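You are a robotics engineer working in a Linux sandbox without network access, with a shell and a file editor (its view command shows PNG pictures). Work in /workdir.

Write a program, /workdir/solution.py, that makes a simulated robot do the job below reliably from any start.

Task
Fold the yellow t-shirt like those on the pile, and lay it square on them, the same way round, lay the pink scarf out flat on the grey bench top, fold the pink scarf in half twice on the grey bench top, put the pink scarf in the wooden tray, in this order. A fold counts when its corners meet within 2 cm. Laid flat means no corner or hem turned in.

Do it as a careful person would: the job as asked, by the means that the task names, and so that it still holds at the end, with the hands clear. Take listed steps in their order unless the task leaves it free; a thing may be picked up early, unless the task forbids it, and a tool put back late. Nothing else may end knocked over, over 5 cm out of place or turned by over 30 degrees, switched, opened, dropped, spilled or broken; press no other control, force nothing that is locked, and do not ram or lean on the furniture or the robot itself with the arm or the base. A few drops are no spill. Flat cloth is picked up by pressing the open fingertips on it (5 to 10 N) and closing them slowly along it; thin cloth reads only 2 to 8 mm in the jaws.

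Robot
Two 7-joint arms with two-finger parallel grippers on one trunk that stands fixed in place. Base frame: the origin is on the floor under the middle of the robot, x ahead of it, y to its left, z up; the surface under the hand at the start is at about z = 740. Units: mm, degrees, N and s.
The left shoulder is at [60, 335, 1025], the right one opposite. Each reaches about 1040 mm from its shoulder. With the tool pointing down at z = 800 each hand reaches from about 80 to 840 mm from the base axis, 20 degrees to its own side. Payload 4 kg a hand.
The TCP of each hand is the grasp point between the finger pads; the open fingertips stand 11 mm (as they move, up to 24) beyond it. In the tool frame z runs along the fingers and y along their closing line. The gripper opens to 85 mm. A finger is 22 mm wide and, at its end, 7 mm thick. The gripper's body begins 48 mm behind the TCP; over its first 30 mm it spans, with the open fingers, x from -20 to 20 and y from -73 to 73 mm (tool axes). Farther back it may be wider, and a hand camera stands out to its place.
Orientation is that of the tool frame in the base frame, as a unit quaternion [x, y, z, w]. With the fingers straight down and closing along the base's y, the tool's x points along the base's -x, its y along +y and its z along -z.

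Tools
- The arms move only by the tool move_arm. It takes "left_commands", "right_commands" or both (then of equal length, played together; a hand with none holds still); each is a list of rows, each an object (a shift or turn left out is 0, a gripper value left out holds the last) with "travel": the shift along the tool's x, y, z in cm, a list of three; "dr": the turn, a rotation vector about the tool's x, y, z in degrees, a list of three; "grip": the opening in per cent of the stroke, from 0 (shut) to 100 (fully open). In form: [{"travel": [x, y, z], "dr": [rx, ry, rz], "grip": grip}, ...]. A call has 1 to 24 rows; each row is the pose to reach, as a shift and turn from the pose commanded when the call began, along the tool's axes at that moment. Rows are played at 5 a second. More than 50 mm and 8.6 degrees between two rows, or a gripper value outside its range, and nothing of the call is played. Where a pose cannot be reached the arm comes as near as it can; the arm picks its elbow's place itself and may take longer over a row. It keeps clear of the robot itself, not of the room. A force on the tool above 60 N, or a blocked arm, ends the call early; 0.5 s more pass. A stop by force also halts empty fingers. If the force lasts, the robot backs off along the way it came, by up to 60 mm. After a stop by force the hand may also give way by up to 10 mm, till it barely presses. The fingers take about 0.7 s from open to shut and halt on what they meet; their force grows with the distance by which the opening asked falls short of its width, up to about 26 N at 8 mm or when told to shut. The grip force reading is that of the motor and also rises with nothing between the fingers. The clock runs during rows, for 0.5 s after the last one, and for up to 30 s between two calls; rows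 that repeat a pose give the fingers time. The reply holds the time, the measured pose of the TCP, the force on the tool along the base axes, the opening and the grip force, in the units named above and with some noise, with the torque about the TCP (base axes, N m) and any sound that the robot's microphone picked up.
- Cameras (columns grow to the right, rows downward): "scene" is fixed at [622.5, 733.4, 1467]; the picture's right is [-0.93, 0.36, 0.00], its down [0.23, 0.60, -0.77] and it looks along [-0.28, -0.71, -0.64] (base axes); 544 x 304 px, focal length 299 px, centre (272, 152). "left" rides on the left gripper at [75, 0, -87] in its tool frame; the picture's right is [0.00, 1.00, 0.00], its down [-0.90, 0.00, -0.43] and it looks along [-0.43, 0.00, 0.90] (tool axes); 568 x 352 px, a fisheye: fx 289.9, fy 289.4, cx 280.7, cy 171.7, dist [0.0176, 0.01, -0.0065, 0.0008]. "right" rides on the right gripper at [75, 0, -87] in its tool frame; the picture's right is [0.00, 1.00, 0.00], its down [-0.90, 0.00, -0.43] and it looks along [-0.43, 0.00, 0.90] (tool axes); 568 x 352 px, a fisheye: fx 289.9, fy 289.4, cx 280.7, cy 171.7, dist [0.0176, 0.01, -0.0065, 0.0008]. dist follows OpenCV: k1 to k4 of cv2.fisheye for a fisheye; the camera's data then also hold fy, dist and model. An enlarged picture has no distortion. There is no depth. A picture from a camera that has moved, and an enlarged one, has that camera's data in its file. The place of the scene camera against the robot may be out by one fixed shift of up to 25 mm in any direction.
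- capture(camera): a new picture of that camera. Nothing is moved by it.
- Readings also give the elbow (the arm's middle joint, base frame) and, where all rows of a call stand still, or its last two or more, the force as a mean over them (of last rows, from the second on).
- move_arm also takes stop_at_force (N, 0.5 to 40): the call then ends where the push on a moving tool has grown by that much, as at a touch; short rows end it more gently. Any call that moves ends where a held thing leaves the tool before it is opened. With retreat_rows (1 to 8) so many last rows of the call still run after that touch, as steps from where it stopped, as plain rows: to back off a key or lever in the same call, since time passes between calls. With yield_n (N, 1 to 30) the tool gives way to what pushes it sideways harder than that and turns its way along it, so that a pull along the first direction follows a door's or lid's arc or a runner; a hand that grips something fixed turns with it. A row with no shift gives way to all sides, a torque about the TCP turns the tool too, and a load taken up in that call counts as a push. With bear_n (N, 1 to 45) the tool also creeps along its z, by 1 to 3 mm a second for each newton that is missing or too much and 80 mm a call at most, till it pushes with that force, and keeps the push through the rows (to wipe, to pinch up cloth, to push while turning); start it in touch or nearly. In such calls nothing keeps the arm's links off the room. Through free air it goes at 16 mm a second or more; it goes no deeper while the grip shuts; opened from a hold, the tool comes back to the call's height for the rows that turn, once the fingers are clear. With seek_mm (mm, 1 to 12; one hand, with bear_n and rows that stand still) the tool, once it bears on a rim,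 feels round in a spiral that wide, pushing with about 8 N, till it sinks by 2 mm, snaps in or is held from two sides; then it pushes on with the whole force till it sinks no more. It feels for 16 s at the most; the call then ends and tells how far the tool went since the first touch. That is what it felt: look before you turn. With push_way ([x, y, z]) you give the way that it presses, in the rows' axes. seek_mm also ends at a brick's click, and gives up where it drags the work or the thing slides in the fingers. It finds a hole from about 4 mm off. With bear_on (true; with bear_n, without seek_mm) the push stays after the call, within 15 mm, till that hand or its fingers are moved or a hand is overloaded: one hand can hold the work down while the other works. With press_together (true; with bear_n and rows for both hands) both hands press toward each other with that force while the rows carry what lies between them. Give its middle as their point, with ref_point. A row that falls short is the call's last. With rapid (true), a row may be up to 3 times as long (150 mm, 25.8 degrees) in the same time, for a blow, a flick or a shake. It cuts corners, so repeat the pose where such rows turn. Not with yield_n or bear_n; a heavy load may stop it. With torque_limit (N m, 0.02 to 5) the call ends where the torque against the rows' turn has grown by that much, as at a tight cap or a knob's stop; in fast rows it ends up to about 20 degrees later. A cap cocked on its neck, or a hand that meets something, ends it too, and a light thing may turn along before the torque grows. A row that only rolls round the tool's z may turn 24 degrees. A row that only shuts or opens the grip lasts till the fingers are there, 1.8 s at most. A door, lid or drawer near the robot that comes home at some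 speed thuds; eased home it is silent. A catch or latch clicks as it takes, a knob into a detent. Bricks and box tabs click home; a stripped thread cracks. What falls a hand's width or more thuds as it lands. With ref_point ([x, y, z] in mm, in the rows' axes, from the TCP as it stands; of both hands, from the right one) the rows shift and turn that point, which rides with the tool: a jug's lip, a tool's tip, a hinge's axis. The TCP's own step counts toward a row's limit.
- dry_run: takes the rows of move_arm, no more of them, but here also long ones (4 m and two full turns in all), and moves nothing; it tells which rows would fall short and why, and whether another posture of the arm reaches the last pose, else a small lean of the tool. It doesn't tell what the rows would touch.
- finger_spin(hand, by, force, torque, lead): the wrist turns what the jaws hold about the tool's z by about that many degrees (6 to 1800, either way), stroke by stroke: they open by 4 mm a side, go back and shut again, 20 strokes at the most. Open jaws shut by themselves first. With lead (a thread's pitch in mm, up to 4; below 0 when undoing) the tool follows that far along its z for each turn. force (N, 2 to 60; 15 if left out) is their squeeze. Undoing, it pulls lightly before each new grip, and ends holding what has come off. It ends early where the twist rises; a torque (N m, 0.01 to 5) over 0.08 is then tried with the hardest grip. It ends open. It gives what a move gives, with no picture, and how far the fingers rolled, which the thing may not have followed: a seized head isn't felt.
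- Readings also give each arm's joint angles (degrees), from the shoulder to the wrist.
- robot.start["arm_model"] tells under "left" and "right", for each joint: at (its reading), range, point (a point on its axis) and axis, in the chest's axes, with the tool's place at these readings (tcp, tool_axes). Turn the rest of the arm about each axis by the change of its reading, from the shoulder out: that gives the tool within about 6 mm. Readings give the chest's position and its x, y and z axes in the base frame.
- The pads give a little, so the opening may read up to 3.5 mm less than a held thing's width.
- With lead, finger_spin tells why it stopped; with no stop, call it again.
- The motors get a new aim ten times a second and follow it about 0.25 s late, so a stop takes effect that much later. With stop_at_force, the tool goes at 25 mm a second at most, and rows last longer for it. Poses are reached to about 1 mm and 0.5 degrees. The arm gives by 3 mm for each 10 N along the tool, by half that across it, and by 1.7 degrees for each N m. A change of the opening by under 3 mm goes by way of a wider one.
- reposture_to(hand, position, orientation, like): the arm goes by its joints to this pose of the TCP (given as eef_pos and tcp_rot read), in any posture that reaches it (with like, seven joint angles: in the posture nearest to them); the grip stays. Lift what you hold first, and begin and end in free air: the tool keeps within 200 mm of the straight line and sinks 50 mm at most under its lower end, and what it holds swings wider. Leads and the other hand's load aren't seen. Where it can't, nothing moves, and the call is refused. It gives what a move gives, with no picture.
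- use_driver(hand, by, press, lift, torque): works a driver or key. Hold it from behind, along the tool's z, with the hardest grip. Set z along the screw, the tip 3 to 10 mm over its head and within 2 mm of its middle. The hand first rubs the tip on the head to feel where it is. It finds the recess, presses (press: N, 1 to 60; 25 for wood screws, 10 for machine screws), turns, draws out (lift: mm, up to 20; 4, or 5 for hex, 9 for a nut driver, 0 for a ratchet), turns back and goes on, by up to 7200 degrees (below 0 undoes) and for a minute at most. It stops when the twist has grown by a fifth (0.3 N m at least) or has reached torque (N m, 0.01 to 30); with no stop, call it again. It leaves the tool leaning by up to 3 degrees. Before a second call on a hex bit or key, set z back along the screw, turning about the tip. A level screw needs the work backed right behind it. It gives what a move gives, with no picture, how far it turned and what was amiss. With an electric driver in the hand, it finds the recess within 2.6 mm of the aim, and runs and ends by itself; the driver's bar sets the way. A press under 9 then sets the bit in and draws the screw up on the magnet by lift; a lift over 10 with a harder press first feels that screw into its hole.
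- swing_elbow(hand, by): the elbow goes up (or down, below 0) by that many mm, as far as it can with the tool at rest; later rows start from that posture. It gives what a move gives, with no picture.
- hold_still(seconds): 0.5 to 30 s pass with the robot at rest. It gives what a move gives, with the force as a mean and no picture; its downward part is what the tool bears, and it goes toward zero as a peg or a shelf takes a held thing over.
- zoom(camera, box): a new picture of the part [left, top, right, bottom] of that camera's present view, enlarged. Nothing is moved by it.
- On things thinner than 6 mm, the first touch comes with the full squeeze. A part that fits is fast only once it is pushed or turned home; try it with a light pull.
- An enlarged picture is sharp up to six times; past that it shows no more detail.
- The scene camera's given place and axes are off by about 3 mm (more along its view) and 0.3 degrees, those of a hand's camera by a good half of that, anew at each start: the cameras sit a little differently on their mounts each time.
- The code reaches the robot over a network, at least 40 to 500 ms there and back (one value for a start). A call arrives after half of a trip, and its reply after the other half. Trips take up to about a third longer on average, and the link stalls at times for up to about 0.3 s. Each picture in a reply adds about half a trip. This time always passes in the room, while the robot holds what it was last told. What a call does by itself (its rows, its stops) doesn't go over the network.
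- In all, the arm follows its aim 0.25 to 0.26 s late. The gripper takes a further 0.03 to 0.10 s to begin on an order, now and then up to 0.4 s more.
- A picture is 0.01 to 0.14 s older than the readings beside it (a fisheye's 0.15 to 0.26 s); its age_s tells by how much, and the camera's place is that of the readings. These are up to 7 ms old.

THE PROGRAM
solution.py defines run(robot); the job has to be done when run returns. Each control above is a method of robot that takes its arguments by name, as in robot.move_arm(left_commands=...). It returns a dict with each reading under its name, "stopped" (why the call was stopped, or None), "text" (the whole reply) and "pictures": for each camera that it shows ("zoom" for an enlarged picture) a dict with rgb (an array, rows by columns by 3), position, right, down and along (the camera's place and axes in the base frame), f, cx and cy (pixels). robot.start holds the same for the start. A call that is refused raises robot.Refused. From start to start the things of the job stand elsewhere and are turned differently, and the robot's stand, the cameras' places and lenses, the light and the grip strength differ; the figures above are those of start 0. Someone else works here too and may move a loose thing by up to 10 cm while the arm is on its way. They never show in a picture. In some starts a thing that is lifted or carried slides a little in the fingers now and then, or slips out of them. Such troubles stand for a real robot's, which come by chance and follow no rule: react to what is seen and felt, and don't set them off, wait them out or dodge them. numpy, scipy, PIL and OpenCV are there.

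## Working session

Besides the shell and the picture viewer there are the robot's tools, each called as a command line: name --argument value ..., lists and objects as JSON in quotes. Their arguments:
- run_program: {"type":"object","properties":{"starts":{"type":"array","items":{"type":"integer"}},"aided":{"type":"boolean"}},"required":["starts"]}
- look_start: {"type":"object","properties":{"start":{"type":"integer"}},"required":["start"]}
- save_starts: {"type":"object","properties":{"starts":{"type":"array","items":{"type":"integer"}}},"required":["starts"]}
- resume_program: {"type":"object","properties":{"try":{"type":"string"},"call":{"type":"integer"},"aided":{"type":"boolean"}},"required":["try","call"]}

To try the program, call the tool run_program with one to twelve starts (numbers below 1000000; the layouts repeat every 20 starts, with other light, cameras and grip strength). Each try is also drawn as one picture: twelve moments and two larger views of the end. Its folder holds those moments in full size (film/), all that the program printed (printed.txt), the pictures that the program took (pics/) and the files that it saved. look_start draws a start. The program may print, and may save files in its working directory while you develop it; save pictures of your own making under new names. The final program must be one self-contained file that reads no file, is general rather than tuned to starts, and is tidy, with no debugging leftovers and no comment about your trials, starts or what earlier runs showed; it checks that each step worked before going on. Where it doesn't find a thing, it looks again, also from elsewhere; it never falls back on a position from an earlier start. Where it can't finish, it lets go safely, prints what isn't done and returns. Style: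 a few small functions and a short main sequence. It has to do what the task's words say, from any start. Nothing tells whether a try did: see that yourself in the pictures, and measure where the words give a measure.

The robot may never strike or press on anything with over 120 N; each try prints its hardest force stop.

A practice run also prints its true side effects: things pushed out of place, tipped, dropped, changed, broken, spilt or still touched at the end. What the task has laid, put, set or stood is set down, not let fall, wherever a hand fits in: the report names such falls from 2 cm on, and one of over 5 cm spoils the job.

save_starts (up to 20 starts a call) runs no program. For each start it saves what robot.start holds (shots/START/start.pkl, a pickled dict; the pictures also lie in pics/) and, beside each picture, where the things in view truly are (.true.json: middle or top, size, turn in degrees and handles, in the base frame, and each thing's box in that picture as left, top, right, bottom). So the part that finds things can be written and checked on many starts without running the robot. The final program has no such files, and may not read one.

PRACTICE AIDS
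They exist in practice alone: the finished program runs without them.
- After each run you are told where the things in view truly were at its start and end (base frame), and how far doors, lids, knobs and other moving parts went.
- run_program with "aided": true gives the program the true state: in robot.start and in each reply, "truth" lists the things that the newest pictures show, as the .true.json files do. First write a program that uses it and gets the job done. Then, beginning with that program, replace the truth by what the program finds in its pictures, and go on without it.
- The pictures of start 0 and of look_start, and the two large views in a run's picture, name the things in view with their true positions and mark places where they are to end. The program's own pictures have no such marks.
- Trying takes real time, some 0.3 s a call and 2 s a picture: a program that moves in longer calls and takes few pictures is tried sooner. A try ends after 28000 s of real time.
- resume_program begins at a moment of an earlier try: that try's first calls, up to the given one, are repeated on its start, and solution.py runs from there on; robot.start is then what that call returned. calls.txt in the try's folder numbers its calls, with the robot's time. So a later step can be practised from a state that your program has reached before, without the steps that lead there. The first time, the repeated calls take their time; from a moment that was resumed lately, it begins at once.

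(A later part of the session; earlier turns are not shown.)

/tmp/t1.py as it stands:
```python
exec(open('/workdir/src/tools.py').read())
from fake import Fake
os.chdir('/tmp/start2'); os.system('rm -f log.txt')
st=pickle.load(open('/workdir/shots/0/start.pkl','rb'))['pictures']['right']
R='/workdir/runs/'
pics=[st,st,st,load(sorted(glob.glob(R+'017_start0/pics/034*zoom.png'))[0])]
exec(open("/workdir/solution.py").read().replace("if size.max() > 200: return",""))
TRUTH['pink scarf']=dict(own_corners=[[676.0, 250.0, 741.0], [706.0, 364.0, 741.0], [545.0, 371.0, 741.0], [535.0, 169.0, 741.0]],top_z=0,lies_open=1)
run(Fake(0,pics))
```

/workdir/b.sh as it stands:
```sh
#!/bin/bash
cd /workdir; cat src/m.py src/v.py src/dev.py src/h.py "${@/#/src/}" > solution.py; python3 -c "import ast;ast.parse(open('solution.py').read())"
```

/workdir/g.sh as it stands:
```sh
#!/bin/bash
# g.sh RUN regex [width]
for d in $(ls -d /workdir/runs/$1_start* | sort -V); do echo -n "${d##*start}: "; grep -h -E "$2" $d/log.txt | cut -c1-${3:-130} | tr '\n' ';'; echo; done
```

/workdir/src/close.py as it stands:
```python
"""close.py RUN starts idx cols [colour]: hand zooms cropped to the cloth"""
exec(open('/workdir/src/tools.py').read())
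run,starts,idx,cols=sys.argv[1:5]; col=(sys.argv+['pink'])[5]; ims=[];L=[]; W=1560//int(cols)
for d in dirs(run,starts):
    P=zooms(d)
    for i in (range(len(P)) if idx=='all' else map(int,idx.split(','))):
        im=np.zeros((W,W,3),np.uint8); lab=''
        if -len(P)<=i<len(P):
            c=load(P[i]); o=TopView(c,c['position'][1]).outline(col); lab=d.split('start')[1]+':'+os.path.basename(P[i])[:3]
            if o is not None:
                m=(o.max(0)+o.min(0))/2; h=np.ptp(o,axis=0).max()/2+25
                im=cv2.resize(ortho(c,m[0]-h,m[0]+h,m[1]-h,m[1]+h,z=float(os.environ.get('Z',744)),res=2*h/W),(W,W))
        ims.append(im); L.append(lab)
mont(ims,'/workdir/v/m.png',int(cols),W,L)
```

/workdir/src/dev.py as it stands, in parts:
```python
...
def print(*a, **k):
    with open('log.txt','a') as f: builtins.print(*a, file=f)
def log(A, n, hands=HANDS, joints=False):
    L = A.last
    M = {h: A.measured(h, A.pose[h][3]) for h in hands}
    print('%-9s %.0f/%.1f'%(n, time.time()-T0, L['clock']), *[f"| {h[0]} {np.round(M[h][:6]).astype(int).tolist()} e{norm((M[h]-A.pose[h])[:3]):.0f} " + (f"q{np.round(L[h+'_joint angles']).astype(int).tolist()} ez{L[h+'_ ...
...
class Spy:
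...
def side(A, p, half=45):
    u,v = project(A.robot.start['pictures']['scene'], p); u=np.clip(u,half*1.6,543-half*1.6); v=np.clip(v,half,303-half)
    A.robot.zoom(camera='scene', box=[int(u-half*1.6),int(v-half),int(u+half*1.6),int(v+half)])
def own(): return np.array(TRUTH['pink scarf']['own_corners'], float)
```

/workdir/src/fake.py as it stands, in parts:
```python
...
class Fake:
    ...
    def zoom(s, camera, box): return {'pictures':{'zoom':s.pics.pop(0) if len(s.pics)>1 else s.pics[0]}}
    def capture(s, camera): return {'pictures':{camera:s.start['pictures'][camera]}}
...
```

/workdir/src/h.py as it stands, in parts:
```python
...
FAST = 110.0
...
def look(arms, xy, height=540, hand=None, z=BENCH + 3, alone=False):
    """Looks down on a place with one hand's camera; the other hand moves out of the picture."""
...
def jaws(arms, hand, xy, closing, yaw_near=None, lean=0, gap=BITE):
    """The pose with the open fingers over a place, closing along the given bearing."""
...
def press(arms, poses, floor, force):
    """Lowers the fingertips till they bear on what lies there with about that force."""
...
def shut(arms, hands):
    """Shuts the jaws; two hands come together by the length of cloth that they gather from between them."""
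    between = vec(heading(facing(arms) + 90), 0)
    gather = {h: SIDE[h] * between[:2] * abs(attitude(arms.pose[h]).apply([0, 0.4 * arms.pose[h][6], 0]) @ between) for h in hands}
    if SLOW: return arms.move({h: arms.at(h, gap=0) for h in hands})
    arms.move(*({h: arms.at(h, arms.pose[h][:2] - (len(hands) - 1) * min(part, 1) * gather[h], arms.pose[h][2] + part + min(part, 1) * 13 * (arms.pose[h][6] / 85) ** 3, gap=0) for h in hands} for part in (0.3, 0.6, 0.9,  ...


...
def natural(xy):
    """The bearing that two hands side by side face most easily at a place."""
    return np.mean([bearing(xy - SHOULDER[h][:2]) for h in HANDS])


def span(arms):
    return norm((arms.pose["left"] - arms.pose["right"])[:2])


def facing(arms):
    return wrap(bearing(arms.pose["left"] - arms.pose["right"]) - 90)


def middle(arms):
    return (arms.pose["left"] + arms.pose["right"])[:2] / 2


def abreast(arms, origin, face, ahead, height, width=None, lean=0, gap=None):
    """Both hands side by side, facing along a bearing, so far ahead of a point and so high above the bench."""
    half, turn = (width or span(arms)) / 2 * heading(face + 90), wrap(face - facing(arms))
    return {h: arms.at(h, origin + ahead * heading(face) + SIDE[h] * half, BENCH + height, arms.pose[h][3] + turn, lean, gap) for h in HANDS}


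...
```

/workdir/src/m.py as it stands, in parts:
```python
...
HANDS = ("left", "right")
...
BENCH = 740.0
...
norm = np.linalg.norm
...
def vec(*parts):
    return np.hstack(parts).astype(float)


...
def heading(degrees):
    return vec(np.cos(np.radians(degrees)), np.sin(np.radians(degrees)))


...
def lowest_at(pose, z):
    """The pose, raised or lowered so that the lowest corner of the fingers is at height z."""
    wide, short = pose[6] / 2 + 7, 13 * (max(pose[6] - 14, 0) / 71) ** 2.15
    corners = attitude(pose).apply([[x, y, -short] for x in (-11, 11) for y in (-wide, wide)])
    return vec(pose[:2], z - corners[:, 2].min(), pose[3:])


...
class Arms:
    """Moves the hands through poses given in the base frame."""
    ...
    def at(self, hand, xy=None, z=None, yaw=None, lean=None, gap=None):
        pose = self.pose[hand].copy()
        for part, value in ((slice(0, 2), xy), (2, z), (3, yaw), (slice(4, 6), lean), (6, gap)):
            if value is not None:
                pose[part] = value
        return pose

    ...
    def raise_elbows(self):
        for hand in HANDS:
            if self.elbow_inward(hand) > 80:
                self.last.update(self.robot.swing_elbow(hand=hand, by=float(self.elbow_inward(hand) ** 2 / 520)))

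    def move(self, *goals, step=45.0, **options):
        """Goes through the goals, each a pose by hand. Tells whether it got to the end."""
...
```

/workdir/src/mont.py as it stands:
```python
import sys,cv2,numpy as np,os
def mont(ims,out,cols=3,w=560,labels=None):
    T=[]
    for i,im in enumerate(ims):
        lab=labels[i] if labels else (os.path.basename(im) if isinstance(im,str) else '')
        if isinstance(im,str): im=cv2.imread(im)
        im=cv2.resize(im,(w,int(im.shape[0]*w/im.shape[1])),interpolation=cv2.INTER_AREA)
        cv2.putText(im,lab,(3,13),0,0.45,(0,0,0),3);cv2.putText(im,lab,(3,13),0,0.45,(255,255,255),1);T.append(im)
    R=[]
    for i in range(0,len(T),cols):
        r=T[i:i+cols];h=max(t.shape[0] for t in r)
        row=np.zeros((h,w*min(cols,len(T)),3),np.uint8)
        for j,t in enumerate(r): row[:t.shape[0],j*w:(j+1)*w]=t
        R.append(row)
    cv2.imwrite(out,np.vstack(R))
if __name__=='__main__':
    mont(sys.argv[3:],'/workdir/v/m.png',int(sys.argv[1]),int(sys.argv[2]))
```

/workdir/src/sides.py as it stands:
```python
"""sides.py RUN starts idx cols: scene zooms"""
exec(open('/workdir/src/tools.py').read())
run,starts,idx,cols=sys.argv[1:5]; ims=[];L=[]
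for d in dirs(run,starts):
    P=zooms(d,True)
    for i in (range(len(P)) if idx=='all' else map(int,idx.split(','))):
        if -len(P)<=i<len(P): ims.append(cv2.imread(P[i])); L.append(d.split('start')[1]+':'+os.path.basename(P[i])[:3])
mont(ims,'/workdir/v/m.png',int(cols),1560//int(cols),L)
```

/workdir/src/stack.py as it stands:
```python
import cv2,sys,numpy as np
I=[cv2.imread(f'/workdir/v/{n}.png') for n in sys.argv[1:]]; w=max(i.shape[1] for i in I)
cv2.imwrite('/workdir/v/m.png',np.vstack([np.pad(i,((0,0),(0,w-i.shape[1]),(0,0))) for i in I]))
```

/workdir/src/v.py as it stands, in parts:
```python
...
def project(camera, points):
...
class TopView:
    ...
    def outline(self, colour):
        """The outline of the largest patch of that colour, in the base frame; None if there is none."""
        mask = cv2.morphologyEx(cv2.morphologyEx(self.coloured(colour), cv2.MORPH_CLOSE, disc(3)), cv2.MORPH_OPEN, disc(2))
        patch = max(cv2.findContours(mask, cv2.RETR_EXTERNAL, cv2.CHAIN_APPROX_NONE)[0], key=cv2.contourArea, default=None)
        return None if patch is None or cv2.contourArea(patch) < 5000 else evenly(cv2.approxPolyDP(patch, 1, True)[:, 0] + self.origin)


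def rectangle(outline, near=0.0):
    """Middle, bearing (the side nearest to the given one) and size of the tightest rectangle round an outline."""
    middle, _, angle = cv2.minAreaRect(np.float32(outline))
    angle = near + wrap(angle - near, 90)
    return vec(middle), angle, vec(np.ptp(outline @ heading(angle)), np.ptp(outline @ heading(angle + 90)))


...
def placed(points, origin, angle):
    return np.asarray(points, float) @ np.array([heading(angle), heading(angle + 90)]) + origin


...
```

run_program --starts '[0,1,2,3,16,5,6,19,8,9,10,11]' --aided true

```text
start 0: the program ran to its end; ended at 164 s after 81 calls; force stops 0; side effects: none; picture: runs/018_start0/film.png
truly, at the start (base frame, mm): yellow t-shirt middle [621.0, -576.0, 774.0], its own corners (two of the hem, then the upper outer ends) [[559.0, -574.0, 742.0], [615.0, -575.0, 741.0], [656.0, -672.0, 741.0], [567.0, -494.0, 741.0]], the middle of its top edge [706.0, -592.0, 745.0], 20% lying open; pink scarf middle [643.0, 284.0, 757.0], its own corners [[676.0, 250.0, 741.0], [706.0, 363.0, 741.0], [545.0, 371.0, 741.0], [535.0, 169.0, 741.0]], 37% lying open; grey bench top top [598.0, -160.0, 740.0], turned 90.0 degrees; wooden tray top [363.0, 240.0, 746.0], turned -90.0 degrees; wooden tray middle [363.0, 240.0, 754.0], turned -90.0 degrees
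truly, at the end (base frame, mm): yellow t-shirt middle [621.0, -576.0, 774.0], its own corners (two of the hem, then the upper outer ends) [[559.0, -574.0, 742.0], [615.0, -575.0, 741.0], [656.0, -672.0, 741.0], [567.0, -494.0, 741.0]], the middle of its top edge [706.0, -592.0, 745.0], 20% lying open; pink scarf middle [374.0, 224.0, 755.0], its own corners [[462.0, 240.0, 749.0], [476.0, 228.0, 751.0], [447.0, 312.0, 754.0], [435.0, 319.0, 747.0]], 27% lying open; grey bench top top [598.0, -160.0, 740.0], turned 90.0 degrees; wooden tray top [363.0, 240.0, 746.0], turned -90.0 degrees; wooden tray middle [363.0, 240.0, 754.0], turned -90.0 degrees

start 1: the program ran to its end; ended at 147 s after 80 calls; force stops 0; side effects: none; picture: runs/018_start1/film.png
truly, at the start (base frame, mm): yellow t-shirt middle [621.0, -576.0, 774.0], its own corners (two of the hem, then the upper outer ends) [[559.0, -574.0, 742.0], [615.0, -575.0, 741.0], [656.0, -672.0, 741.0], [567.0, -494.0, 741.0]], the middle of its top edge [706.0, -592.0, 745.0], 20% lying open; pink scarf middle [643.0, 284.0, 757.0], its own corners [[676.0, 250.0, 741.0], [706.0, 363.0, 741.0], [545.0, 371.0, 741.0], [535.0, 169.0, 741.0]], 37% lying open; grey bench top top [598.0, -160.0, 740.0], turned 90.0 degrees; wooden tray top [363.0, 240.0, 746.0], turned -90.0 degrees; wooden tray middle [363.0, 240.0, 754.0], turned -90.0 degrees
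truly, at the end (base frame, mm): yellow t-shirt middle [621.0, -576.0, 774.0], its own corners (two of the hem, then the upper outer ends) [[559.0, -574.0, 742.0], [615.0, -575.0, 741.0], [656.0, -672.0, 741.0], [567.0, -494.0, 741.0]], the middle of its top edge [706.0, -592.0, 745.0], 20% lying open; pink scarf middle [378.0, 214.0, 756.0], its own corners [[473.0, 211.0, 748.0], [476.0, 205.0, 761.0], [451.0, 305.0, 750.0], [441.0, 304.0, 747.0]], 27% lying open; grey bench top top [598.0, -160.0, 740.0], turned 90.0 degrees; wooden tray top [363.0, 240.0, 746.0], turned -90.0 degrees; wooden tray middle [363.0, 240.0, 754.0], turned -90.0 degrees

start 2: the program ran to its end; ended at 126 s after 70 calls; force stops 0; side effects: none; picture: runs/018_start2/film.png
truly, at the start (base frame, mm): yellow t-shirt middle [615.0, -684.0, 774.0], its own corners (two of the hem, then the upper outer ends) [[677.0, -686.0, 742.0], [621.0, -685.0, 741.0], [580.0, -588.0, 741.0], [669.0, -766.0, 741.0]], the middle of its top edge [530.0, -668.0, 745.0], 20% lying open; pink scarf middle [643.0, 184.0, 757.0], its own corners [[676.0, 150.0, 741.0], [706.0, 263.0, 741.0], [545.0, 271.0, 741.0], [535.0, 69.0, 741.0]], 37% lying open; grey bench top top [598.0, -260.0, 740.0], turned 90.0 degrees; wooden tray top [364.0, 122.0, 746.0], turned -90.0 degrees; wooden tray middle [364.0, 122.0, 754.0], turned -90.0 degrees; folded teal t-shirt middle [362.0, -697.0, 771.0], turned -87.0 degrees; folded green t-shirt middle [373.0, -692.0, 750.0], turned -90.0 degrees
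truly, at the end (base frame, mm): yellow t-shirt middle [615.0, -684.0, 774.0], its own corners (two of the hem, then the upper outer ends) [[677.0, -686.0, 742.0], [621.0, -685.0, 741.0], [580.0, -588.0, 741.0], [669.0, -766.0, 741.0]], the middle of its top edge [530.0, -668.0, 745.0], 20% lying open; pink scarf middle [549.0, -309.0, 749.0], its own corners [[621.0, -379.0, 741.0], [661.0, -295.0, 743.0], [619.0, -218.0, 745.0], [610.0, -204.0, 741.0]], 30% lying open; grey bench top top [598.0, -260.0, 740.0], turned 90.0 degrees; wooden tray top [363.0, 122.0, 746.0], turned -90.0 degrees; wooden tray middle [363.0, 122.0, 754.0], turned -90.0 degrees

start 3: the program ran to its end; ended at 149 s after 82 calls; force stops 0; side effects: none; picture: runs/018_start3/film.png
truly, at the start (base frame, mm): yellow t-shirt middle [622.0, -576.0, 774.0], its own corners (two of the hem, then the upper outer ends) [[559.0, -574.0, 742.0], [615.0, -574.0, 741.0], [656.0, -672.0, 741.0], [568.0, -494.0, 741.0]], the middle of its top edge [706.0, -592.0, 745.0], 20% lying open; pink scarf middle [643.0, 284.0, 757.0], its own corners [[676.0, 250.0, 741.0], [706.0, 364.0, 741.0], [545.0, 371.0, 741.0], [535.0, 169.0, 741.0]], 37% lying open; grey bench top top [598.0, -160.0, 740.0], turned 90.0 degrees; wooden tray top [363.0, 240.0, 746.0], turned -90.0 degrees; wooden tray middle [363.0, 240.0, 754.0], turned -90.0 degrees
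truly, at the end (base frame, mm): yellow t-shirt middle [622.0, -576.0, 774.0], its own corners (two of the hem, then the upper outer ends) [[559.0, -574.0, 742.0], [615.0, -574.0, 741.0], [656.0, -672.0, 741.0], [568.0, -494.0, 741.0]], the middle of its top edge [706.0, -592.0, 745.0], 20% lying open; pink scarf middle [367.0, 215.0, 757.0], its own corners [[457.0, 218.0, 747.0], [471.0, 215.0, 749.0], [422.0, 323.0, 747.0], [403.0, 293.0, 747.0]], 26% lying open; grey bench top top [598.0, -160.0, 740.0], turned 90.0 degrees; wooden tray top [363.0, 240.0, 746.0], turned -90.0 degrees; wooden tray middle [363.0, 240.0, 754.0], turned -90.0 degrees

start 16: the program ran to its end; ended at 145 s after 80 calls; force stops 0; side effects: none; picture: runs/018_start16/film.png
truly, at the start (base frame, mm): yellow t-shirt middle [621.0, -476.0, 774.0], its own corners (two of the hem, then the upper outer ends) [[559.0, -474.0, 742.0], [615.0, -475.0, 741.0], [656.0, -572.0, 741.0], [567.0, -394.0, 741.0]], the middle of its top edge [706.0, -492.0, 745.0], 20% lying open; pink scarf middle [643.0, 384.0, 757.0], its own corners [[676.0, 350.0, 741.0], [706.0, 463.0, 741.0], [545.0, 471.0, 741.0], [535.0, 269.0, 741.0]], 37% lying open; grey bench top top [598.0, -60.0, 740.0], turned 90.0 degrees; wooden tray top [361.0, 345.0, 746.0], turned -87.0 degrees; wooden tray middle [361.0, 345.0, 754.0], turned -87.0 degrees; folded teal t-shirt middle [371.0, -437.0, 771.0], turned -101.0 degrees; folded green t-shirt middle [381.0, -438.0, 750.0], turned -104.0 degrees
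truly, at the end (base frame, mm): yellow t-shirt middle [621.0, -476.0, 774.0], its own corners (two of the hem, then the upper outer ends) [[559.0, -474.0, 742.0], [615.0, -475.0, 741.0], [656.0, -572.0, 741.0], [567.0, -394.0, 741.0]], the middle of its top edge [706.0, -492.0, 745.0], 20% lying open; pink scarf middle [373.0, 325.0, 757.0], its own corners [[423.0, 327.0, 746.0], [439.0, 313.0, 764.0], [425.0, 438.0, 749.0], [436.0, 401.0, 753.0]], 27% lying open; grey bench top top [598.0, -60.0, 740.0], turned 90.0 degrees; wooden tray top [361.0, 345.0, 746.0], turned -87.0 degrees; wooden tray middle [361.0, 345.0, 754.0], turned -87.0 degrees; folded teal t-shirt middle [371.0, -437.0, 771.0], turned -101.0 degrees; folded green t-shirt middle [381.0, -438.0, 750.0], turned -104.0 degrees

start 5: the program ran to its end; ended at 140 s after 80 calls; force stops 0; side effects: none; picture: runs/018_start5/film.png
truly, at the start (base frame, mm): yellow t-shirt middle [622.0, -576.0, 774.0], its own corners (two of the hem, then the upper outer ends) [[559.0, -574.0, 742.0], [615.0, -574.0, 741.0], [656.0, -672.0, 741.0], [568.0, -494.0, 741.0]], the middle of its top edge [706.0, -592.0, 745.0], 20% lying open; pink scarf middle [643.0, 284.0, 757.0], its own corners [[676.0, 250.0, 741.0], [706.0, 364.0, 741.0], [545.0, 371.0, 741.0], [535.0, 169.0, 741.0]], 37% lying open; grey bench top top [598.0, -160.0, 740.0], turned 90.0 degrees; wooden tray top [363.0, 240.0, 746.0], turned -90.0 degrees; wooden tray middle [363.0, 240.0, 754.0], turned -90.0 degrees
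truly, at the end (base frame, mm): yellow t-shirt middle [622.0, -576.0, 774.0], its own corners (two of the hem, then the upper outer ends) [[559.0, -574.0, 742.0], [615.0, -574.0, 741.0], [656.0, -672.0, 741.0], [568.0, -494.0, 741.0]], the middle of its top edge [706.0, -592.0, 745.0], 20% lying open; pink scarf middle [366.0, 244.0, 754.0], its own corners [[430.0, 319.0, 747.0], [424.0, 273.0, 765.0], [435.0, 328.0, 757.0], [430.0, 286.0, 747.0]], 24% lying open; grey bench top top [598.0, -160.0, 740.0], turned 90.0 degrees; wooden tray top [363.0, 240.0, 746.0], turned -90.0 degrees; wooden tray middle [363.0, 240.0, 754.0], turned -90.0 degrees

start 6: the program ran to its end; ended at 134 s after 68 calls; force stops 0; side effects: none; picture: runs/018_start6/film.png
truly, at the start (base frame, mm): yellow t-shirt middle [621.0, -576.0, 774.0], its own corners (two of the hem, then the upper outer ends) [[559.0, -574.0, 742.0], [615.0, -575.0, 741.0], [656.0, -672.0, 741.0], [567.0, -494.0, 741.0]], the middle of its top edge [706.0, -592.0, 745.0], 20% lying open; pink scarf middle [643.0, 284.0, 757.0], its own corners [[676.0, 250.0, 741.0], [706.0, 363.0, 741.0], [545.0, 371.0, 741.0], [535.0, 169.0, 741.0]], 37% lying open; grey bench top top [598.0, -160.0, 740.0], turned 90.0 degrees; wooden tray top [363.0, 240.0, 746.0], turned -90.0 degrees; wooden tray middle [363.0, 240.0, 754.0], turned -90.0 degrees; folded teal t-shirt middle [365.0, -584.0, 771.0], turned -79.0 degrees; folded green t-shirt middle [375.0, -571.0, 750.0], turned -81.0 degrees
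truly, at the end (base frame, mm): yellow t-shirt middle [621.0, -576.0, 774.0], its own corners (two of the hem, then the upper outer ends) [[559.0, -574.0, 742.0], [615.0, -575.0, 741.0], [656.0, -672.0, 741.0], [567.0, -494.0, 741.0]], the middle of its top edge [706.0, -592.0, 745.0], 20% lying open; pink scarf middle [545.0, -166.0, 747.0], its own corners [[564.0, -171.0, 741.0], [666.0, -209.0, 741.0], [621.0, -67.0, 744.0], [599.0, -58.0, 741.0]], 31% lying open; grey bench top top [598.0, -160.0, 740.0], turned 90.0 degrees; wooden tray top [363.0, 240.0, 746.0], turned -90.0 degrees; wooden tray middle [363.0, 240.0, 754.0], turned -90.0 degrees

start 19: the program ran to its end; ended at 187 s after 80 calls; force stops 0; side effects: none; picture: runs/018_start19/film.png
truly, at the start (base frame, mm): yellow t-shirt middle [621.0, -476.0, 774.0], its own corners (two of the hem, then the upper outer ends) [[559.0, -474.0, 742.0], [615.0, -475.0, 741.0], [656.0, -572.0, 741.0], [567.0, -394.0, 741.0]], the middle of its top edge [706.0, -492.0, 745.0], 20% lying open; pink scarf middle [643.0, 384.0, 757.0], its own corners [[676.0, 350.0, 741.0], [706.0, 463.0, 741.0], [545.0, 471.0, 741.0], [535.0, 269.0, 741.0]], 37% lying open; grey bench top top [598.0, -60.0, 740.0], turned 90.0 degrees; wooden tray top [363.0, 339.0, 746.0], turned -92.0 degrees; wooden tray middle [363.0, 339.0, 754.0], turned -92.0 degrees
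truly, at the end (base frame, mm): yellow t-shirt middle [621.0, -476.0, 774.0], its own corners (two of the hem, then the upper outer ends) [[559.0, -474.0, 742.0], [615.0, -475.0, 741.0], [656.0, -572.0, 741.0], [567.0, -394.0, 741.0]], the middle of its top edge [706.0, -492.0, 745.0], 20% lying open; pink scarf middle [369.0, 344.0, 749.0], its own corners [[469.0, 411.0, 747.0], [442.0, 421.0, 750.0], [442.0, 423.0, 754.0], [449.0, 418.0, 747.0]], 27% lying open; grey bench top top [598.0, -60.0, 740.0], turned 90.0 degrees; wooden tray top [363.0, 339.0, 746.0], turned -92.0 degrees; wooden tray middle [363.0, 339.0, 754.0], turned -92.0 degrees

start 8: the program ran to its end; ended at 142 s after 64 calls; force stops 0; side effects: none; picture: runs/018_start8/film.png
truly, at the start (base frame, mm): yellow t-shirt middle [615.0, -284.0, 774.0], its own corners (two of the hem, then the upper outer ends) [[677.0, -286.0, 742.0], [621.0, -285.0, 741.0], [580.0, -188.0, 741.0], [669.0, -366.0, 741.0]], the middle of its top edge [530.0, -268.0, 745.0], 20% lying open; pink scarf middle [643.0, 584.0, 757.0], its own corners [[676.0, 550.0, 741.0], [706.0, 663.0, 741.0], [545.0, 671.0, 741.0], [535.0, 469.0, 741.0]], 37% lying open; grey bench top top [598.0, 140.0, 740.0], turned 90.0 degrees; wooden tray top [361.0, 516.0, 746.0], turned -89.0 degrees; wooden tray middle [361.0, 516.0, 754.0], turned -89.0 degrees; folded teal t-shirt middle [367.0, -264.0, 771.0], turned -101.0 degrees
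truly, at the end (base frame, mm): yellow t-shirt middle [615.0, -284.0, 774.0], its own corners (two of the hem, then the upper outer ends) [[677.0, -286.0, 742.0], [621.0, -285.0, 741.0], [580.0, -188.0, 741.0], [669.0, -366.0, 741.0]], the middle of its top edge [530.0, -268.0, 745.0], 20% lying open; pink scarf middle [367.0, 513.0, 750.0], its own corners [[452.0, 434.0, 747.0], [452.0, 441.0, 747.0], [436.0, 423.0, 751.0], [437.0, 439.0, 747.0]], 26% lying open; grey bench top top [598.0, 140.0, 740.0], turned 90.0 degrees; wooden tray top [361.0, 516.0, 746.0], turned -89.0 degrees; wooden tray middle [361.0, 516.0, 754.0], turned -89.0 degrees; folded teal t-shirt middle [367.0, -264.0, 771.0], turned -101.0 degrees; folded green t-shirt middle [377.0, -267.0, 750.0], turned -103.0 degrees

start 9: the program ran to its end; ended at 181 s after 94 calls; force stops 0; side effects: none; picture: runs/018_start9/film.png
truly, at the start (base frame, mm): yellow t-shirt middle [622.0, -576.0, 774.0], its own corners (two of the hem, then the upper outer ends) [[559.0, -574.0, 742.0], [615.0, -574.0, 741.0], [656.0, -672.0, 741.0], [568.0, -494.0, 741.0]], the middle of its top edge [706.0, -592.0, 745.0], 20% lying open; pink scarf middle [643.0, 284.0, 757.0], its own corners [[676.0, 250.0, 741.0], [706.0, 364.0, 741.0], [545.0, 371.0, 741.0], [535.0, 169.0, 741.0]], 37% lying open; grey bench top top [598.0, -160.0, 740.0], turned 90.0 degrees; wooden tray top [363.0, 240.0, 746.0], turned -90.0 degrees; wooden tray middle [363.0, 240.0, 754.0], turned -90.0 degrees
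truly, at the end (base frame, mm): yellow t-shirt middle [622.0, -576.0, 774.0], its own corners (two of the hem, then the upper outer ends) [[559.0, -574.0, 742.0], [615.0, -574.0, 741.0], [656.0, -672.0, 741.0], [568.0, -494.0, 741.0]], the middle of its top edge [706.0, -592.0, 745.0], 20% lying open; pink scarf middle [373.0, 219.0, 760.0], its own corners [[440.0, 303.0, 747.0], [421.0, 219.0, 746.0], [458.0, 234.0, 751.0], [450.0, 285.0, 747.0]], 25% lying open; grey bench top top [598.0, -160.0, 740.0], turned 90.0 degrees; wooden tray top [363.0, 240.0, 746.0], turned -90.0 degrees; wooden tray middle [363.0, 240.0, 754.0], turned -90.0 degrees

start 10: the program ran to its end; ended at 154 s after 82 calls; force stops 0; side effects: none; picture: runs/018_start10/film.png
truly, at the start (base frame, mm): yellow t-shirt middle [622.0, -576.0, 774.0], its own corners (two of the hem, then the upper outer ends) [[559.0, -574.0, 742.0], [615.0, -574.0, 741.0], [656.0, -672.0, 741.0], [568.0, -494.0, 741.0]], the middle of its top edge [706.0, -592.0, 745.0], 20% lying open; pink scarf middle [643.0, 284.0, 757.0], its own corners [[676.0, 250.0, 741.0], [706.0, 364.0, 741.0], [545.0, 371.0, 741.0], [535.0, 169.0, 741.0]], 37% lying open; grey bench top top [598.0, -160.0, 740.0], turned 90.0 degrees; wooden tray top [363.0, 240.0, 746.0], turned -90.0 degrees; wooden tray middle [363.0, 240.0, 754.0], turned -90.0 degrees
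truly, at the end (base frame, mm): yellow t-shirt middle [622.0, -576.0, 774.0], its own corners (two of the hem, then the upper outer ends) [[559.0, -574.0, 742.0], [615.0, -574.0, 741.0], [656.0, -672.0, 741.0], [568.0, -494.0, 741.0]], the middle of its top edge [706.0, -592.0, 745.0], 20% lying open; pink scarf middle [354.0, 243.0, 748.0], its own corners [[439.0, 318.0, 749.0], [424.0, 323.0, 751.0], [431.0, 325.0, 747.0], [434.0, 323.0, 747.0]], 27% lying open; grey bench top top [598.0, -160.0, 740.0], turned 90.0 degrees; wooden tray top [362.0, 240.0, 746.0], turned -90.0 degrees; wooden tray middle [362.0, 240.0, 754.0], turned -90.0 degrees

start 11: the program ran to its end; ended at 138 s after 68 calls; force stops 0; side effects: none; picture: runs/018_start11/film.png
truly, at the start (base frame, mm): yellow t-shirt middle [622.0, -576.0, 774.0], its own corners (two of the hem, then the upper outer ends) [[559.0, -574.0, 742.0], [615.0, -574.0, 741.0], [656.0, -672.0, 741.0], [568.0, -494.0, 741.0]], the middle of its top edge [706.0, -592.0, 745.0], 20% lying open; pink scarf middle [643.0, 284.0, 757.0], its own corners [[676.0, 250.0, 741.0], [706.0, 364.0, 741.0], [545.0, 371.0, 741.0], [535.0, 169.0, 741.0]], 37% lying open; grey bench top top [598.0, -160.0, 740.0], turned 90.0 degrees; wooden tray top [363.0, 240.0, 746.0], turned -90.0 degrees; wooden tray middle [363.0, 240.0, 754.0], turned -90.0 degrees
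truly, at the end (base frame, mm): yellow t-shirt middle [622.0, -576.0, 774.0], its own corners (two of the hem, then the upper outer ends) [[559.0, -574.0, 742.0], [615.0, -574.0, 741.0], [656.0, -672.0, 741.0], [568.0, -494.0, 741.0]], the middle of its top edge [706.0, -592.0, 745.0], 20% lying open; pink scarf middle [538.0, -181.0, 741.0], its own corners [[496.0, 51.0, 741.0], [308.0, -216.0, 741.0], [571.0, -412.0, 741.0], [720.0, -145.0, 741.0]], 98% lying open; grey bench top top [598.0, -160.0, 740.0], turned 90.0 degrees; wooden tray top [363.0, 240.0, 746.0], turned -90.0 degrees; wooden tray middle [363.0, 240.0, 754.0], turned -90.0 degrees
```

```bash
cd /workdir; ./g.sh 018 '^(variant|fit|fold|intray|RETRY|taut\+)' | sed 's/, /,/g; s/  */ /g; s/\.\([] ]\)/\1/g'; grep -h '   !' runs/018_start*/log.txt | sed 's/[0-9.]\+/N/g' | cut -c1-150 | sort | uniq -c | sort -rn | head -5
```

```text
0: variant 33 60 0 False;fit 0 0.78 seen [9,6,52,5] true [9,6,97,4] 762 0.92 edge 3;fit 1 0.96 seen [6,3,1,8] true [7,6,2,5] 752 0.99 edge 1;taut+ 11;fold [168 345] L [7 1] R [8 3];taut+ 6;fold [195 181] [[-20,11],[-12,7],[28,-23],[5,4]] z [1 1 4 5] max 58;intray [201 186] [[-20,44],[7,-35],[21,-47],[-8,37]] z [ 7 9 11 14] max 99;
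1: variant 33 80 0 False;fit 0 0.79 seen [8,7,50,5] true [7,8,72,3] 774 0.93 edge 3;fit 1 0.97 seen [6,2,2,2] true [7,3,2,4] 748 0.98 edge 1;taut+ 9;fold [170 343] L [ 7 -4] R [4 0];taut+ 3;fold [194 179] [[-13,6],[-9,6],[24,-22],[-1,10]] z [1 2 2 5] max 45;intray [195 188] [[-19,48],[13,-45],[16,-51],[-9,49]] z [ 7 8 21 10] max 105;
2: variant 33 60 30 True;fit 0 0.69 seen [10,6,54,7] true [4,1,97,8] 759 0.9 edge 3;fit 1 0.93 seen [9,6,6,4] true [8,2,3,5] 750 0.98 edge 1;taut+ 10;fold [170 339] L [ 8 -2] R [ 4 -2];RETRY ['left'];taut+ 20;fold [208 204] [[-18,70],[-7,-105],[33,-21],[-9,56]] z [1 1 3 5] max 175;
3: variant 33 80 30 False;fit 0 0.7 seen [6,9,57,6] true [6,9,99,5] 769 0.88 edge 3;fit 1 0.97 seen [5,0,4,2] true [6,4,2,3] 748 0.99 edge 1;taut+ 10;fold [170 340] L [ 4 -6] R [ 1 -3];taut+ 1;fold [185 173] [[-16,7],[10,-9],[12,-9],[-5,10]] z [1 2 4 7] max 32;intray [194 215] [[-35,31],[19,-44],[33,-47],[-17,61]] z [7 7 9 7] max 118;
5: variant 33 80 0 True;fit 0 0.68 seen [9,10,53,5] true [6,5,93,4] 761 0.89 edge 3;fit 1 0.94 seen [6,7,3,7] true [3,4,4,8] 753 0.98 edge 1;taut+ 12;fold [169 342] L [ 6 -2] R [1 2];taut+ 5;fold [198 184] [[-12,13],[-13,8],[30,-28],[-4,7]] z [ 1 2 1 10] max 58;intray [184 176] [[0,-16],[0,17],[-6,-28],[5,26]] z [ 7 7 25 17] max 56;
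6: variant 38 60 30 False;fit 0 0.79 seen [8,4,50,4] true [11,4,94,3] 762 0.92 edge 3;fit 1 0.96 seen [6,3,3,0] true [6,4,2,5] 752 0.99 edge 2;taut+ 8;fold [172 342] L [ 2 -3] R [-2 -4];taut+ 14;fold [219 231] [[-13,68],[-48,-45],[54,-83],[9,59]] z [1 1 1 4] max 165;
8: variant 38 60 0 True;fit 0 0.96 seen [5,6,1,5] true [5,6,5,4] 747 0.98 edge 1;taut+ 12;fold [169 346] L [12 -1] R [3 3];taut+ 3;fold [173 175] [[5,-5],[10,9],[-3,-3],[-13,-1]] z [3 4 2 1] max 25;intray [176 182] [[8,0],[8,7],[-8,-11],[-7,5]] z [ 7 7 11 7] max 24;
9: variant 38 80 0 False;fit 0 0.8 seen [7,4,52,6] true [9,6,86,7] 764 0.94 edge 3;fit 1 0.72 seen [38,4,4,8] true [50,2,4,8] 758 0.91 edge 1;fit 2 0.94 seen [9,6,8,8] true [13,1,8,9] 754 0.98 edge 1;taut+ 9;fold [169 343] L [23 2] R [5 5];taut+ 2;fold [184 173] [[-22,10],[10,-11],[10,-4],[1,4]] z [1 1 1 1] max 38;intray [179 183] [[-2,43],[-21,-41],[16,-26],[8,25]] z [ 7 6 11 7] max 86;
10: variant 38 60 30 False;fit 0 0.84 seen [9,31,7,4] true [3,49,3,4] 754 0.96 edge 2;fit 1 0.93 seen [6,10,1,7] true [3,9,3,1] 749 0.98 edge 1;taut+ 12;fold [169 337] L [4 5] R [-1 3];taut+ 8;fold [170 173] [[-10,5],[-4,-1],[8,0],[7,-3]] z [1 1 1 2] max 18;intray [174 173] [[-1,3],[2,1],[7,-4],[-8,1]] z [ 7 7 9 11] max 15;
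11: variant 38 80 30 True;fit 0 0.69 seen [8,9,55,6] true [11,9,84,5] 768 0.88 edge 3;fit 1 0.67 seen [34,3,2,36] true [43,2,7,60] 759 0.9 edge 1;fit 2 0.88 seen [3,3,10,32] true [5,4,15,61] 753 0.98 edge 0;fit 3 0.92 seen [2,5,6,28] true [4,3,12,52] 750 0.98 edge 0;
16: variant 33 60 0 False;fit 0 0.72 seen [6,6,49,8] true [4,4,94,10] 761 0.89 edge 3;fit 1 0.94 seen [4,3,6,4] true [7,4,10,7] 753 0.97 edge 0;taut+ 11;fold [176 344] L [14 4] R [22 3];taut+ 9;fold [189 195] [[3,28],[-11,-29],[5,-65],[2,65]] z [1 1 1 2] max 130;intray [175 201] [[7,31],[-10,-42],[6,-57],[-3,68]] z [13 6 24 9] max 125;
19: variant 38 80 30 False;fit 0 0.71 seen [5,15,39,6] true [2,15,77,5] 767 0.9 edge 3;fit 1 0.95 seen [8,2,3,1] true [6,3,3,1] 749 0.98 edge 1;taut+ 12;fold [172 343] L [ 1 -7] R [ 1 -5];taut+ 2;fold [180 173] [[-12,1],[12,-7],[0,2],[1,3]] z [1 1 3 7] max 25;intray [183 173] [[-1,0],[19,-7],[-9,2],[-9,4]] z [ 7 7 10 14] max 29;
```

```bash
cd /workdir
python3 src/sides.py 018 0,1,3,5,10,19 1 6; cp v/m.png v/a.png; python3 src/close.py 018 0,1,3,5,10,19 -2 6; cp v/m.png v/b.png; python3 src/sides.py 018 0,1,3,5,10,19 2 6; cp v/m.png v/c.png; python3 src/close.py 018 0,1,3,5,10,19 -1 6; python3 src/stack.py a b c m; ./g.sh 018 '^hung.*max' | sed 's/hung \[[0-9. ]*\]//g'
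```

```text
0:  [[-30,2],[7,8],[10,-18],[14,9]] z [40 41  4 33] max 44; [[-14,33],[3,-17],[18,-46],[-7,30]] z [53 21 17 54] max 85;
1:  [[-12,3],[0,6],[9,-17],[3,7]] z [44 39 13 42] max 29; [[-28,50],[15,-47],[20,-55],[-7,53]] z [47  3  5 50] max 115;
2:  [[0,68],[-48,-84],[26,-30],[23,46]] z [30  1  1 26] max 160;
3:  [[-20,9],[-1,-10],[10,-9],[11,10]] z [45 22 23 43] max 34; [[-5,37],[-7,-49],[4,-55],[9,67]] z [37  7  7 71] max 122;
5:  [[-18,10],[-5,7],[9,-27],[14,9]] z [41 40  8 45] max 45; [[-28,-15],[-30,-14],[17,4],[41,25]] z [34 40 37 83] max 81;
6:  [[-15,56],[-49,-46],[57,-72],[8,62]] z [41  1  1 23] max 145;
8:  [[2,-4],[10,8],[1,-4],[-13,0]] z [32 23 33 40] max 24; [[9,-4],[18,6],[-6,-4],[-21,2]] z [51 47 50 50] max 39;
9:  [[-15,8],[-12,-12],[8,-6],[19,9]] z [47 25 28 50] max 37; [[10,32],[-21,-34],[-13,-29],[23,32]] z [49 16 16 50] max 78;
10:  [[-18,1],[-13,-4],[15,1],[15,1]] z [47 47 34 38] max 33; [[-12,2],[-11,0],[14,-5],[8,2]] z [49 53 50 69] max 26;
11: 
16:  [[2,38],[-21,-16],[8,-71],[11,50]] z [25  1 11 44] max 121; [[7,50],[-17,-40],[-4,-70],[14,60]] z [58 15 34 73] max 130;
19:  [[-10,2],[-8,-8],[6,3],[13,4]] z [40 20 38 41] max 24; [[-12,1],[-6,-6],[6,2],[11,3]] z [51 32 68 72] max 23;
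```

View /workdir/v/m.png

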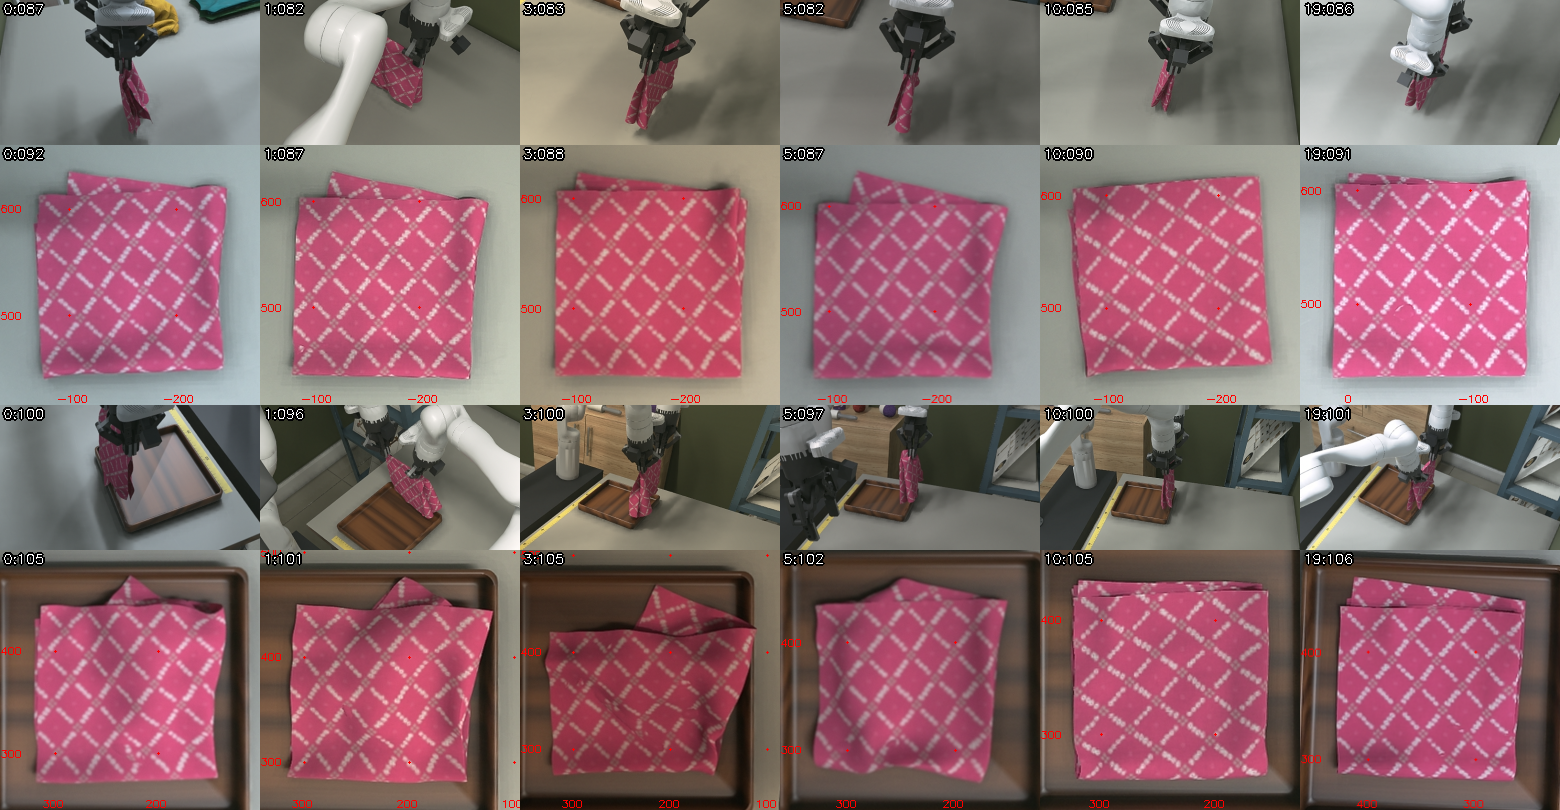

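```bash
cd /workdir
for s in 10 3 19; do grep -B3 '^fold' runs/018_start$s/log.txt | grep -e pic -e pink | cut -c1-150; done
cat > src/e16.py <<'E'


def let_go(A, face, gap=30):
    A.move(*({h: A.at(h, A.pose[h][:2] - back*heading(face), A.pose[h][2]+up, gap=gap) for h in HANDS if A.pose[h][6]==0} for back,up in ((8,3),(15,6),(20,12),(30,40),(30,80))))
def run(robot):
    robot = Spy(robot); A = Arms(robot); P = vec(540,-160); s = 1; F = natural(P)-20
    o = look(A, P, 400).outline('pink'); m, a, size = rectangle(o, F)
    def report(n, f):
        q = own(); d = placed(q[:,:2]-m, 0, -f); print(n, np.round(d).astype(int).tolist(), 'z', (q[:,2]-740).astype(int), 'max %d'%max(norm(a-b) for a in d for b in d))
    def peek(n): robot.zoom(camera='left', box=[130,60,430,300]); side(A, vec(m,760)); report(n, a)
    report('start', a)
    J = {'left': jaws(A,'left',placed([0,size[1]/2-14],m,a),a,a+90,gap=70), 'right': jaws(A,'right',placed([0,26-size[1]/2],m,a),a,a-90,gap=85)}
    L = J['left'].copy(); L[:2] += 70*heading(a+90); L[4:6] = -30*heading(a+90)
    A.move({'left': lowest_at(L, BENCH+110), 'right': lowest_at(J['right'], BENCH+110)}, step=FAST); A.raise_elbows()
    A.move({'left': lowest_at(L, BENCH+15)})
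    press(A, {'right': J['right']}, BENCH, 7); shut(A, ['right']); log(A,'shut'); peek('pinched')
    A.move({'right': A.at('right', z=BENCH+25)}); peek('up25')
    A.move({'right': A.at('right', z=BENCH+5)}); peek('down')
    A.move({'left': lowest_at(L, BENCH+70)}, {'left': lowest_at(J['left'], BENCH+70)}, {'left': lowest_at(J['left'], BENCH+20)}, {'left': lowest_at(J['left'], BENCH+3)}); log(A,'over'); peek('over')
    shut(A, ['left']); log(A,'shut'); peek('shut')
    w = span(A)+2; f = 0; L = 30*heading(f)
    A.move(abreast(A, middle(A), facing(A), 0, 170, w), abreast(A, P, f, 140, 175, w), step=35); log(A,'hang')
    side(A, vec(middle(A),840)); report('hung', f)
    A.move(*(abreast(A, P, f, x, z, w, L*t) for x,z,t in ((125,135,0),(20,50,.6),(-50,20,1),(-70,12,1))), step=35); log(A,'laid')
    let_go(A, f)
    o = look(A, P, 300).outline('pink'); report('fold', f)
E
./b.sh e16.py; sed -i 's/pics=\[st,st,st,load/pics=[load/' /tmp/t1.py; python3 /tmp/t1.py; tail -1 /tmp/start2/log.txt
```

```text
   pic 57 zoom right
   truth pink {own_corners: [[725, -204, 741], [722, -203, 742], [446, -17, 748], [448, -23, 746]], lies_open: 0.51, top_z: 749.0}
   pic 70 zoom right
   truth pink {own_corners: [[609, -68, 741], [608, -71, 742], [591, -63, 741], [597, -69, 741]], lies_open: 0.26, top_z: 757.0}
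   pic 55 zoom right
   truth pink {own_corners: [[441, -17, 741], [718, -207, 741], [721, -208, 742], [448, -17, 741]], lies_open: 0.52, top_z: 746.0}
   pic 68 zoom right
   truth pink {own_corners: [[621, -106, 742], [622, -106, 744], [605, -87, 747], [594, -90, 741]], lies_open: 0.28, top_z: 771.0}
   pic 54 zoom right
   truth pink {own_corners: [[417, 70, 741], [720, -72, 741], [725, -73, 744], [424, 68, 741]], lies_open: 0.52, top_z: 752.0}
   pic 68 zoom right
   truth pink {own_corners: [[616, 8, 741], [604, 17, 743], [605, 18, 747], [592, 16, 741]], lies_open: 0.28, top_z: 761.0}
fold [[136, 406], [166, 520], [5, 527], [-5, 325]] z [1 1 1 1] max 259
```

resume_program --try "018_start3" --call 55 --aided true

```text
start 3: the program crashed; ended at 110 s after 8 calls; force stops 0; side effects: scarf is still touched; picture: runs/019_start3/film.png
truly, at the start (base frame, mm): yellow t-shirt middle [622.0, -576.0, 774.0], its own corners (two of the hem, then the upper outer ends) [[559.0, -574.0, 742.0], [615.0, -574.0, 741.0], [656.0, -672.0, 741.0], [568.0, -494.0, 741.0]], the middle of its top edge [706.0, -592.0, 745.0], 20% lying open; pink scarf middle [643.0, 284.0, 757.0], its own corners [[676.0, 250.0, 741.0], [706.0, 364.0, 741.0], [545.0, 371.0, 741.0], [535.0, 169.0, 741.0]], 37% lying open; grey bench top top [598.0, -160.0, 740.0], turned 90.0 degrees; wooden tray top [363.0, 240.0, 746.0], turned -90.0 degrees; wooden tray middle [363.0, 240.0, 754.0], turned -90.0 degrees
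truly, at the end (base frame, mm): yellow t-shirt middle [622.0, -576.0, 774.0], its own corners (two of the hem, then the upper outer ends) [[559.0, -574.0, 742.0], [615.0, -574.0, 741.0], [656.0, -672.0, 741.0], [568.0, -494.0, 741.0]], the middle of its top edge [706.0, -592.0, 745.0], 20% lying open; pink scarf middle [529.0, -185.0, 744.0], its own corners [[429.0, -48.0, 741.0], [691.0, -226.0, 741.0], [693.0, -227.0, 742.0], [436.0, -46.0, 741.0]], 44% lying open; grey bench top top [598.0, -160.0, 740.0], turned 90.0 degrees; wooden tray top [363.0, 240.0, 746.0], turned -90.0 degrees; wooden tray middle [363.0, 240.0, 754.0], turned -90.0 degrees; folded green t-shirt middle [377.0, -614.0, 750.0], turned -94.0 degrees; folded teal t-shirt middle [367.0, -615.0, 771.0], turned -92.0 degrees
Traceback (most recent call last):
  File "solution.py", line 448, in run
    press(A, {'right': J['right']}, BENCH, 7); shut(A, ['right']); log(A,'shut'); peek('pinched')
                                                                                  ~~~~^^^^^^^^^^^
  File "solution.py", line 442, in peek
    def peek(n): robot.zoom(camera='left', box=[130,60,430,300]); side(A, vec(m,760)); report(n, a)
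                                                                  ~~~~^^^^^^^^^^^^^^^
  File "solution.py", line 284, in side
    u,v = project(A.robot.start['pictures']['scene'], p); u=np.clip(u,half*1.6,543-half*1.6); v=np.clip(v,half,303-half)
                  ~~~~~~~~~~~~~~~~~~~~~~~~~^^^^^^^^^
KeyError: 'scene'
```

```bash
cd /workdir; ls -d runs/019*; grep -v -e pic -e truth runs/019*/log.txt | cut -c1-160; python3 - <<'E'
exec(open('/workdir/src/tools.py').read())
P=sorted(glob.glob('/workdir/runs/019*/pics/*zoom.png'))
mont([cv2.resize(cv2.imread(p),(390,280)) for p in P[1:]],'/workdir/v/m.png',4,390,[os.path.basename(p)[:3] for p in P[1:]])
E
```

```text
runs/019_start3
start [[-170, 77], [166, 79], [169, 80], [-164, 81]] z [1 1 2 1] max 338
press     552/108.2 | r [501, -223, 728, -125, 0, 0] e4 F[0, -1, 5] w85.4 el46 q-122
shut      575/110.2 | l [614, -57, 756, 55, -17, -25] e6 F[0, 0, 0] w69.9 el22 q-64 | r [502, -222, 742, -125, 0, 0] e4 F[0, 0, 3] w5.8 el41 q-124
```

View /workdir/v/m.png

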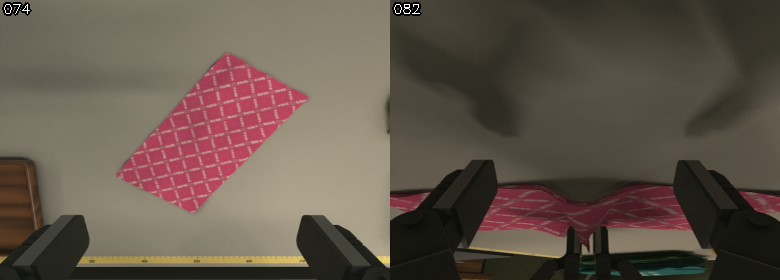

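```bash
cd /workdir && python3 - <<'E'
p='/workdir/src/dev.py'; s=open(p).read()
s=s.replace("    u,v = project(A.robot.start['pictures']['scene'], p)","    if 'scene' not in A.robot.start.setdefault('pictures',{}): A.robot.start['pictures']['scene'] = A.robot.capture(camera='scene')['pictures']['scene']\n    u,v = project(A.robot.start['pictures']['scene'], p)")
open(p,'w').write(s)
E
./b.sh e16.py; cat > src/pics.py <<'E'
exec(open('/workdir/src/tools.py').read())
P=[p for r in sys.argv[1].split(',') for p in sorted(glob.glob(f'/workdir/runs/{r}*/pics/*zoom.png'))[int(sys.argv[2]):]]; c=int(sys.argv[3]); w=1560//c
mont([cv2.resize(cv2.imread(p),(w,int(w*.72))) for p in P],'/workdir/v/m.png',c,w,[p.split('/')[3][:3]+':'+os.path.basename(p)[:3] for p in P])
E
```

```text
(no output)
```

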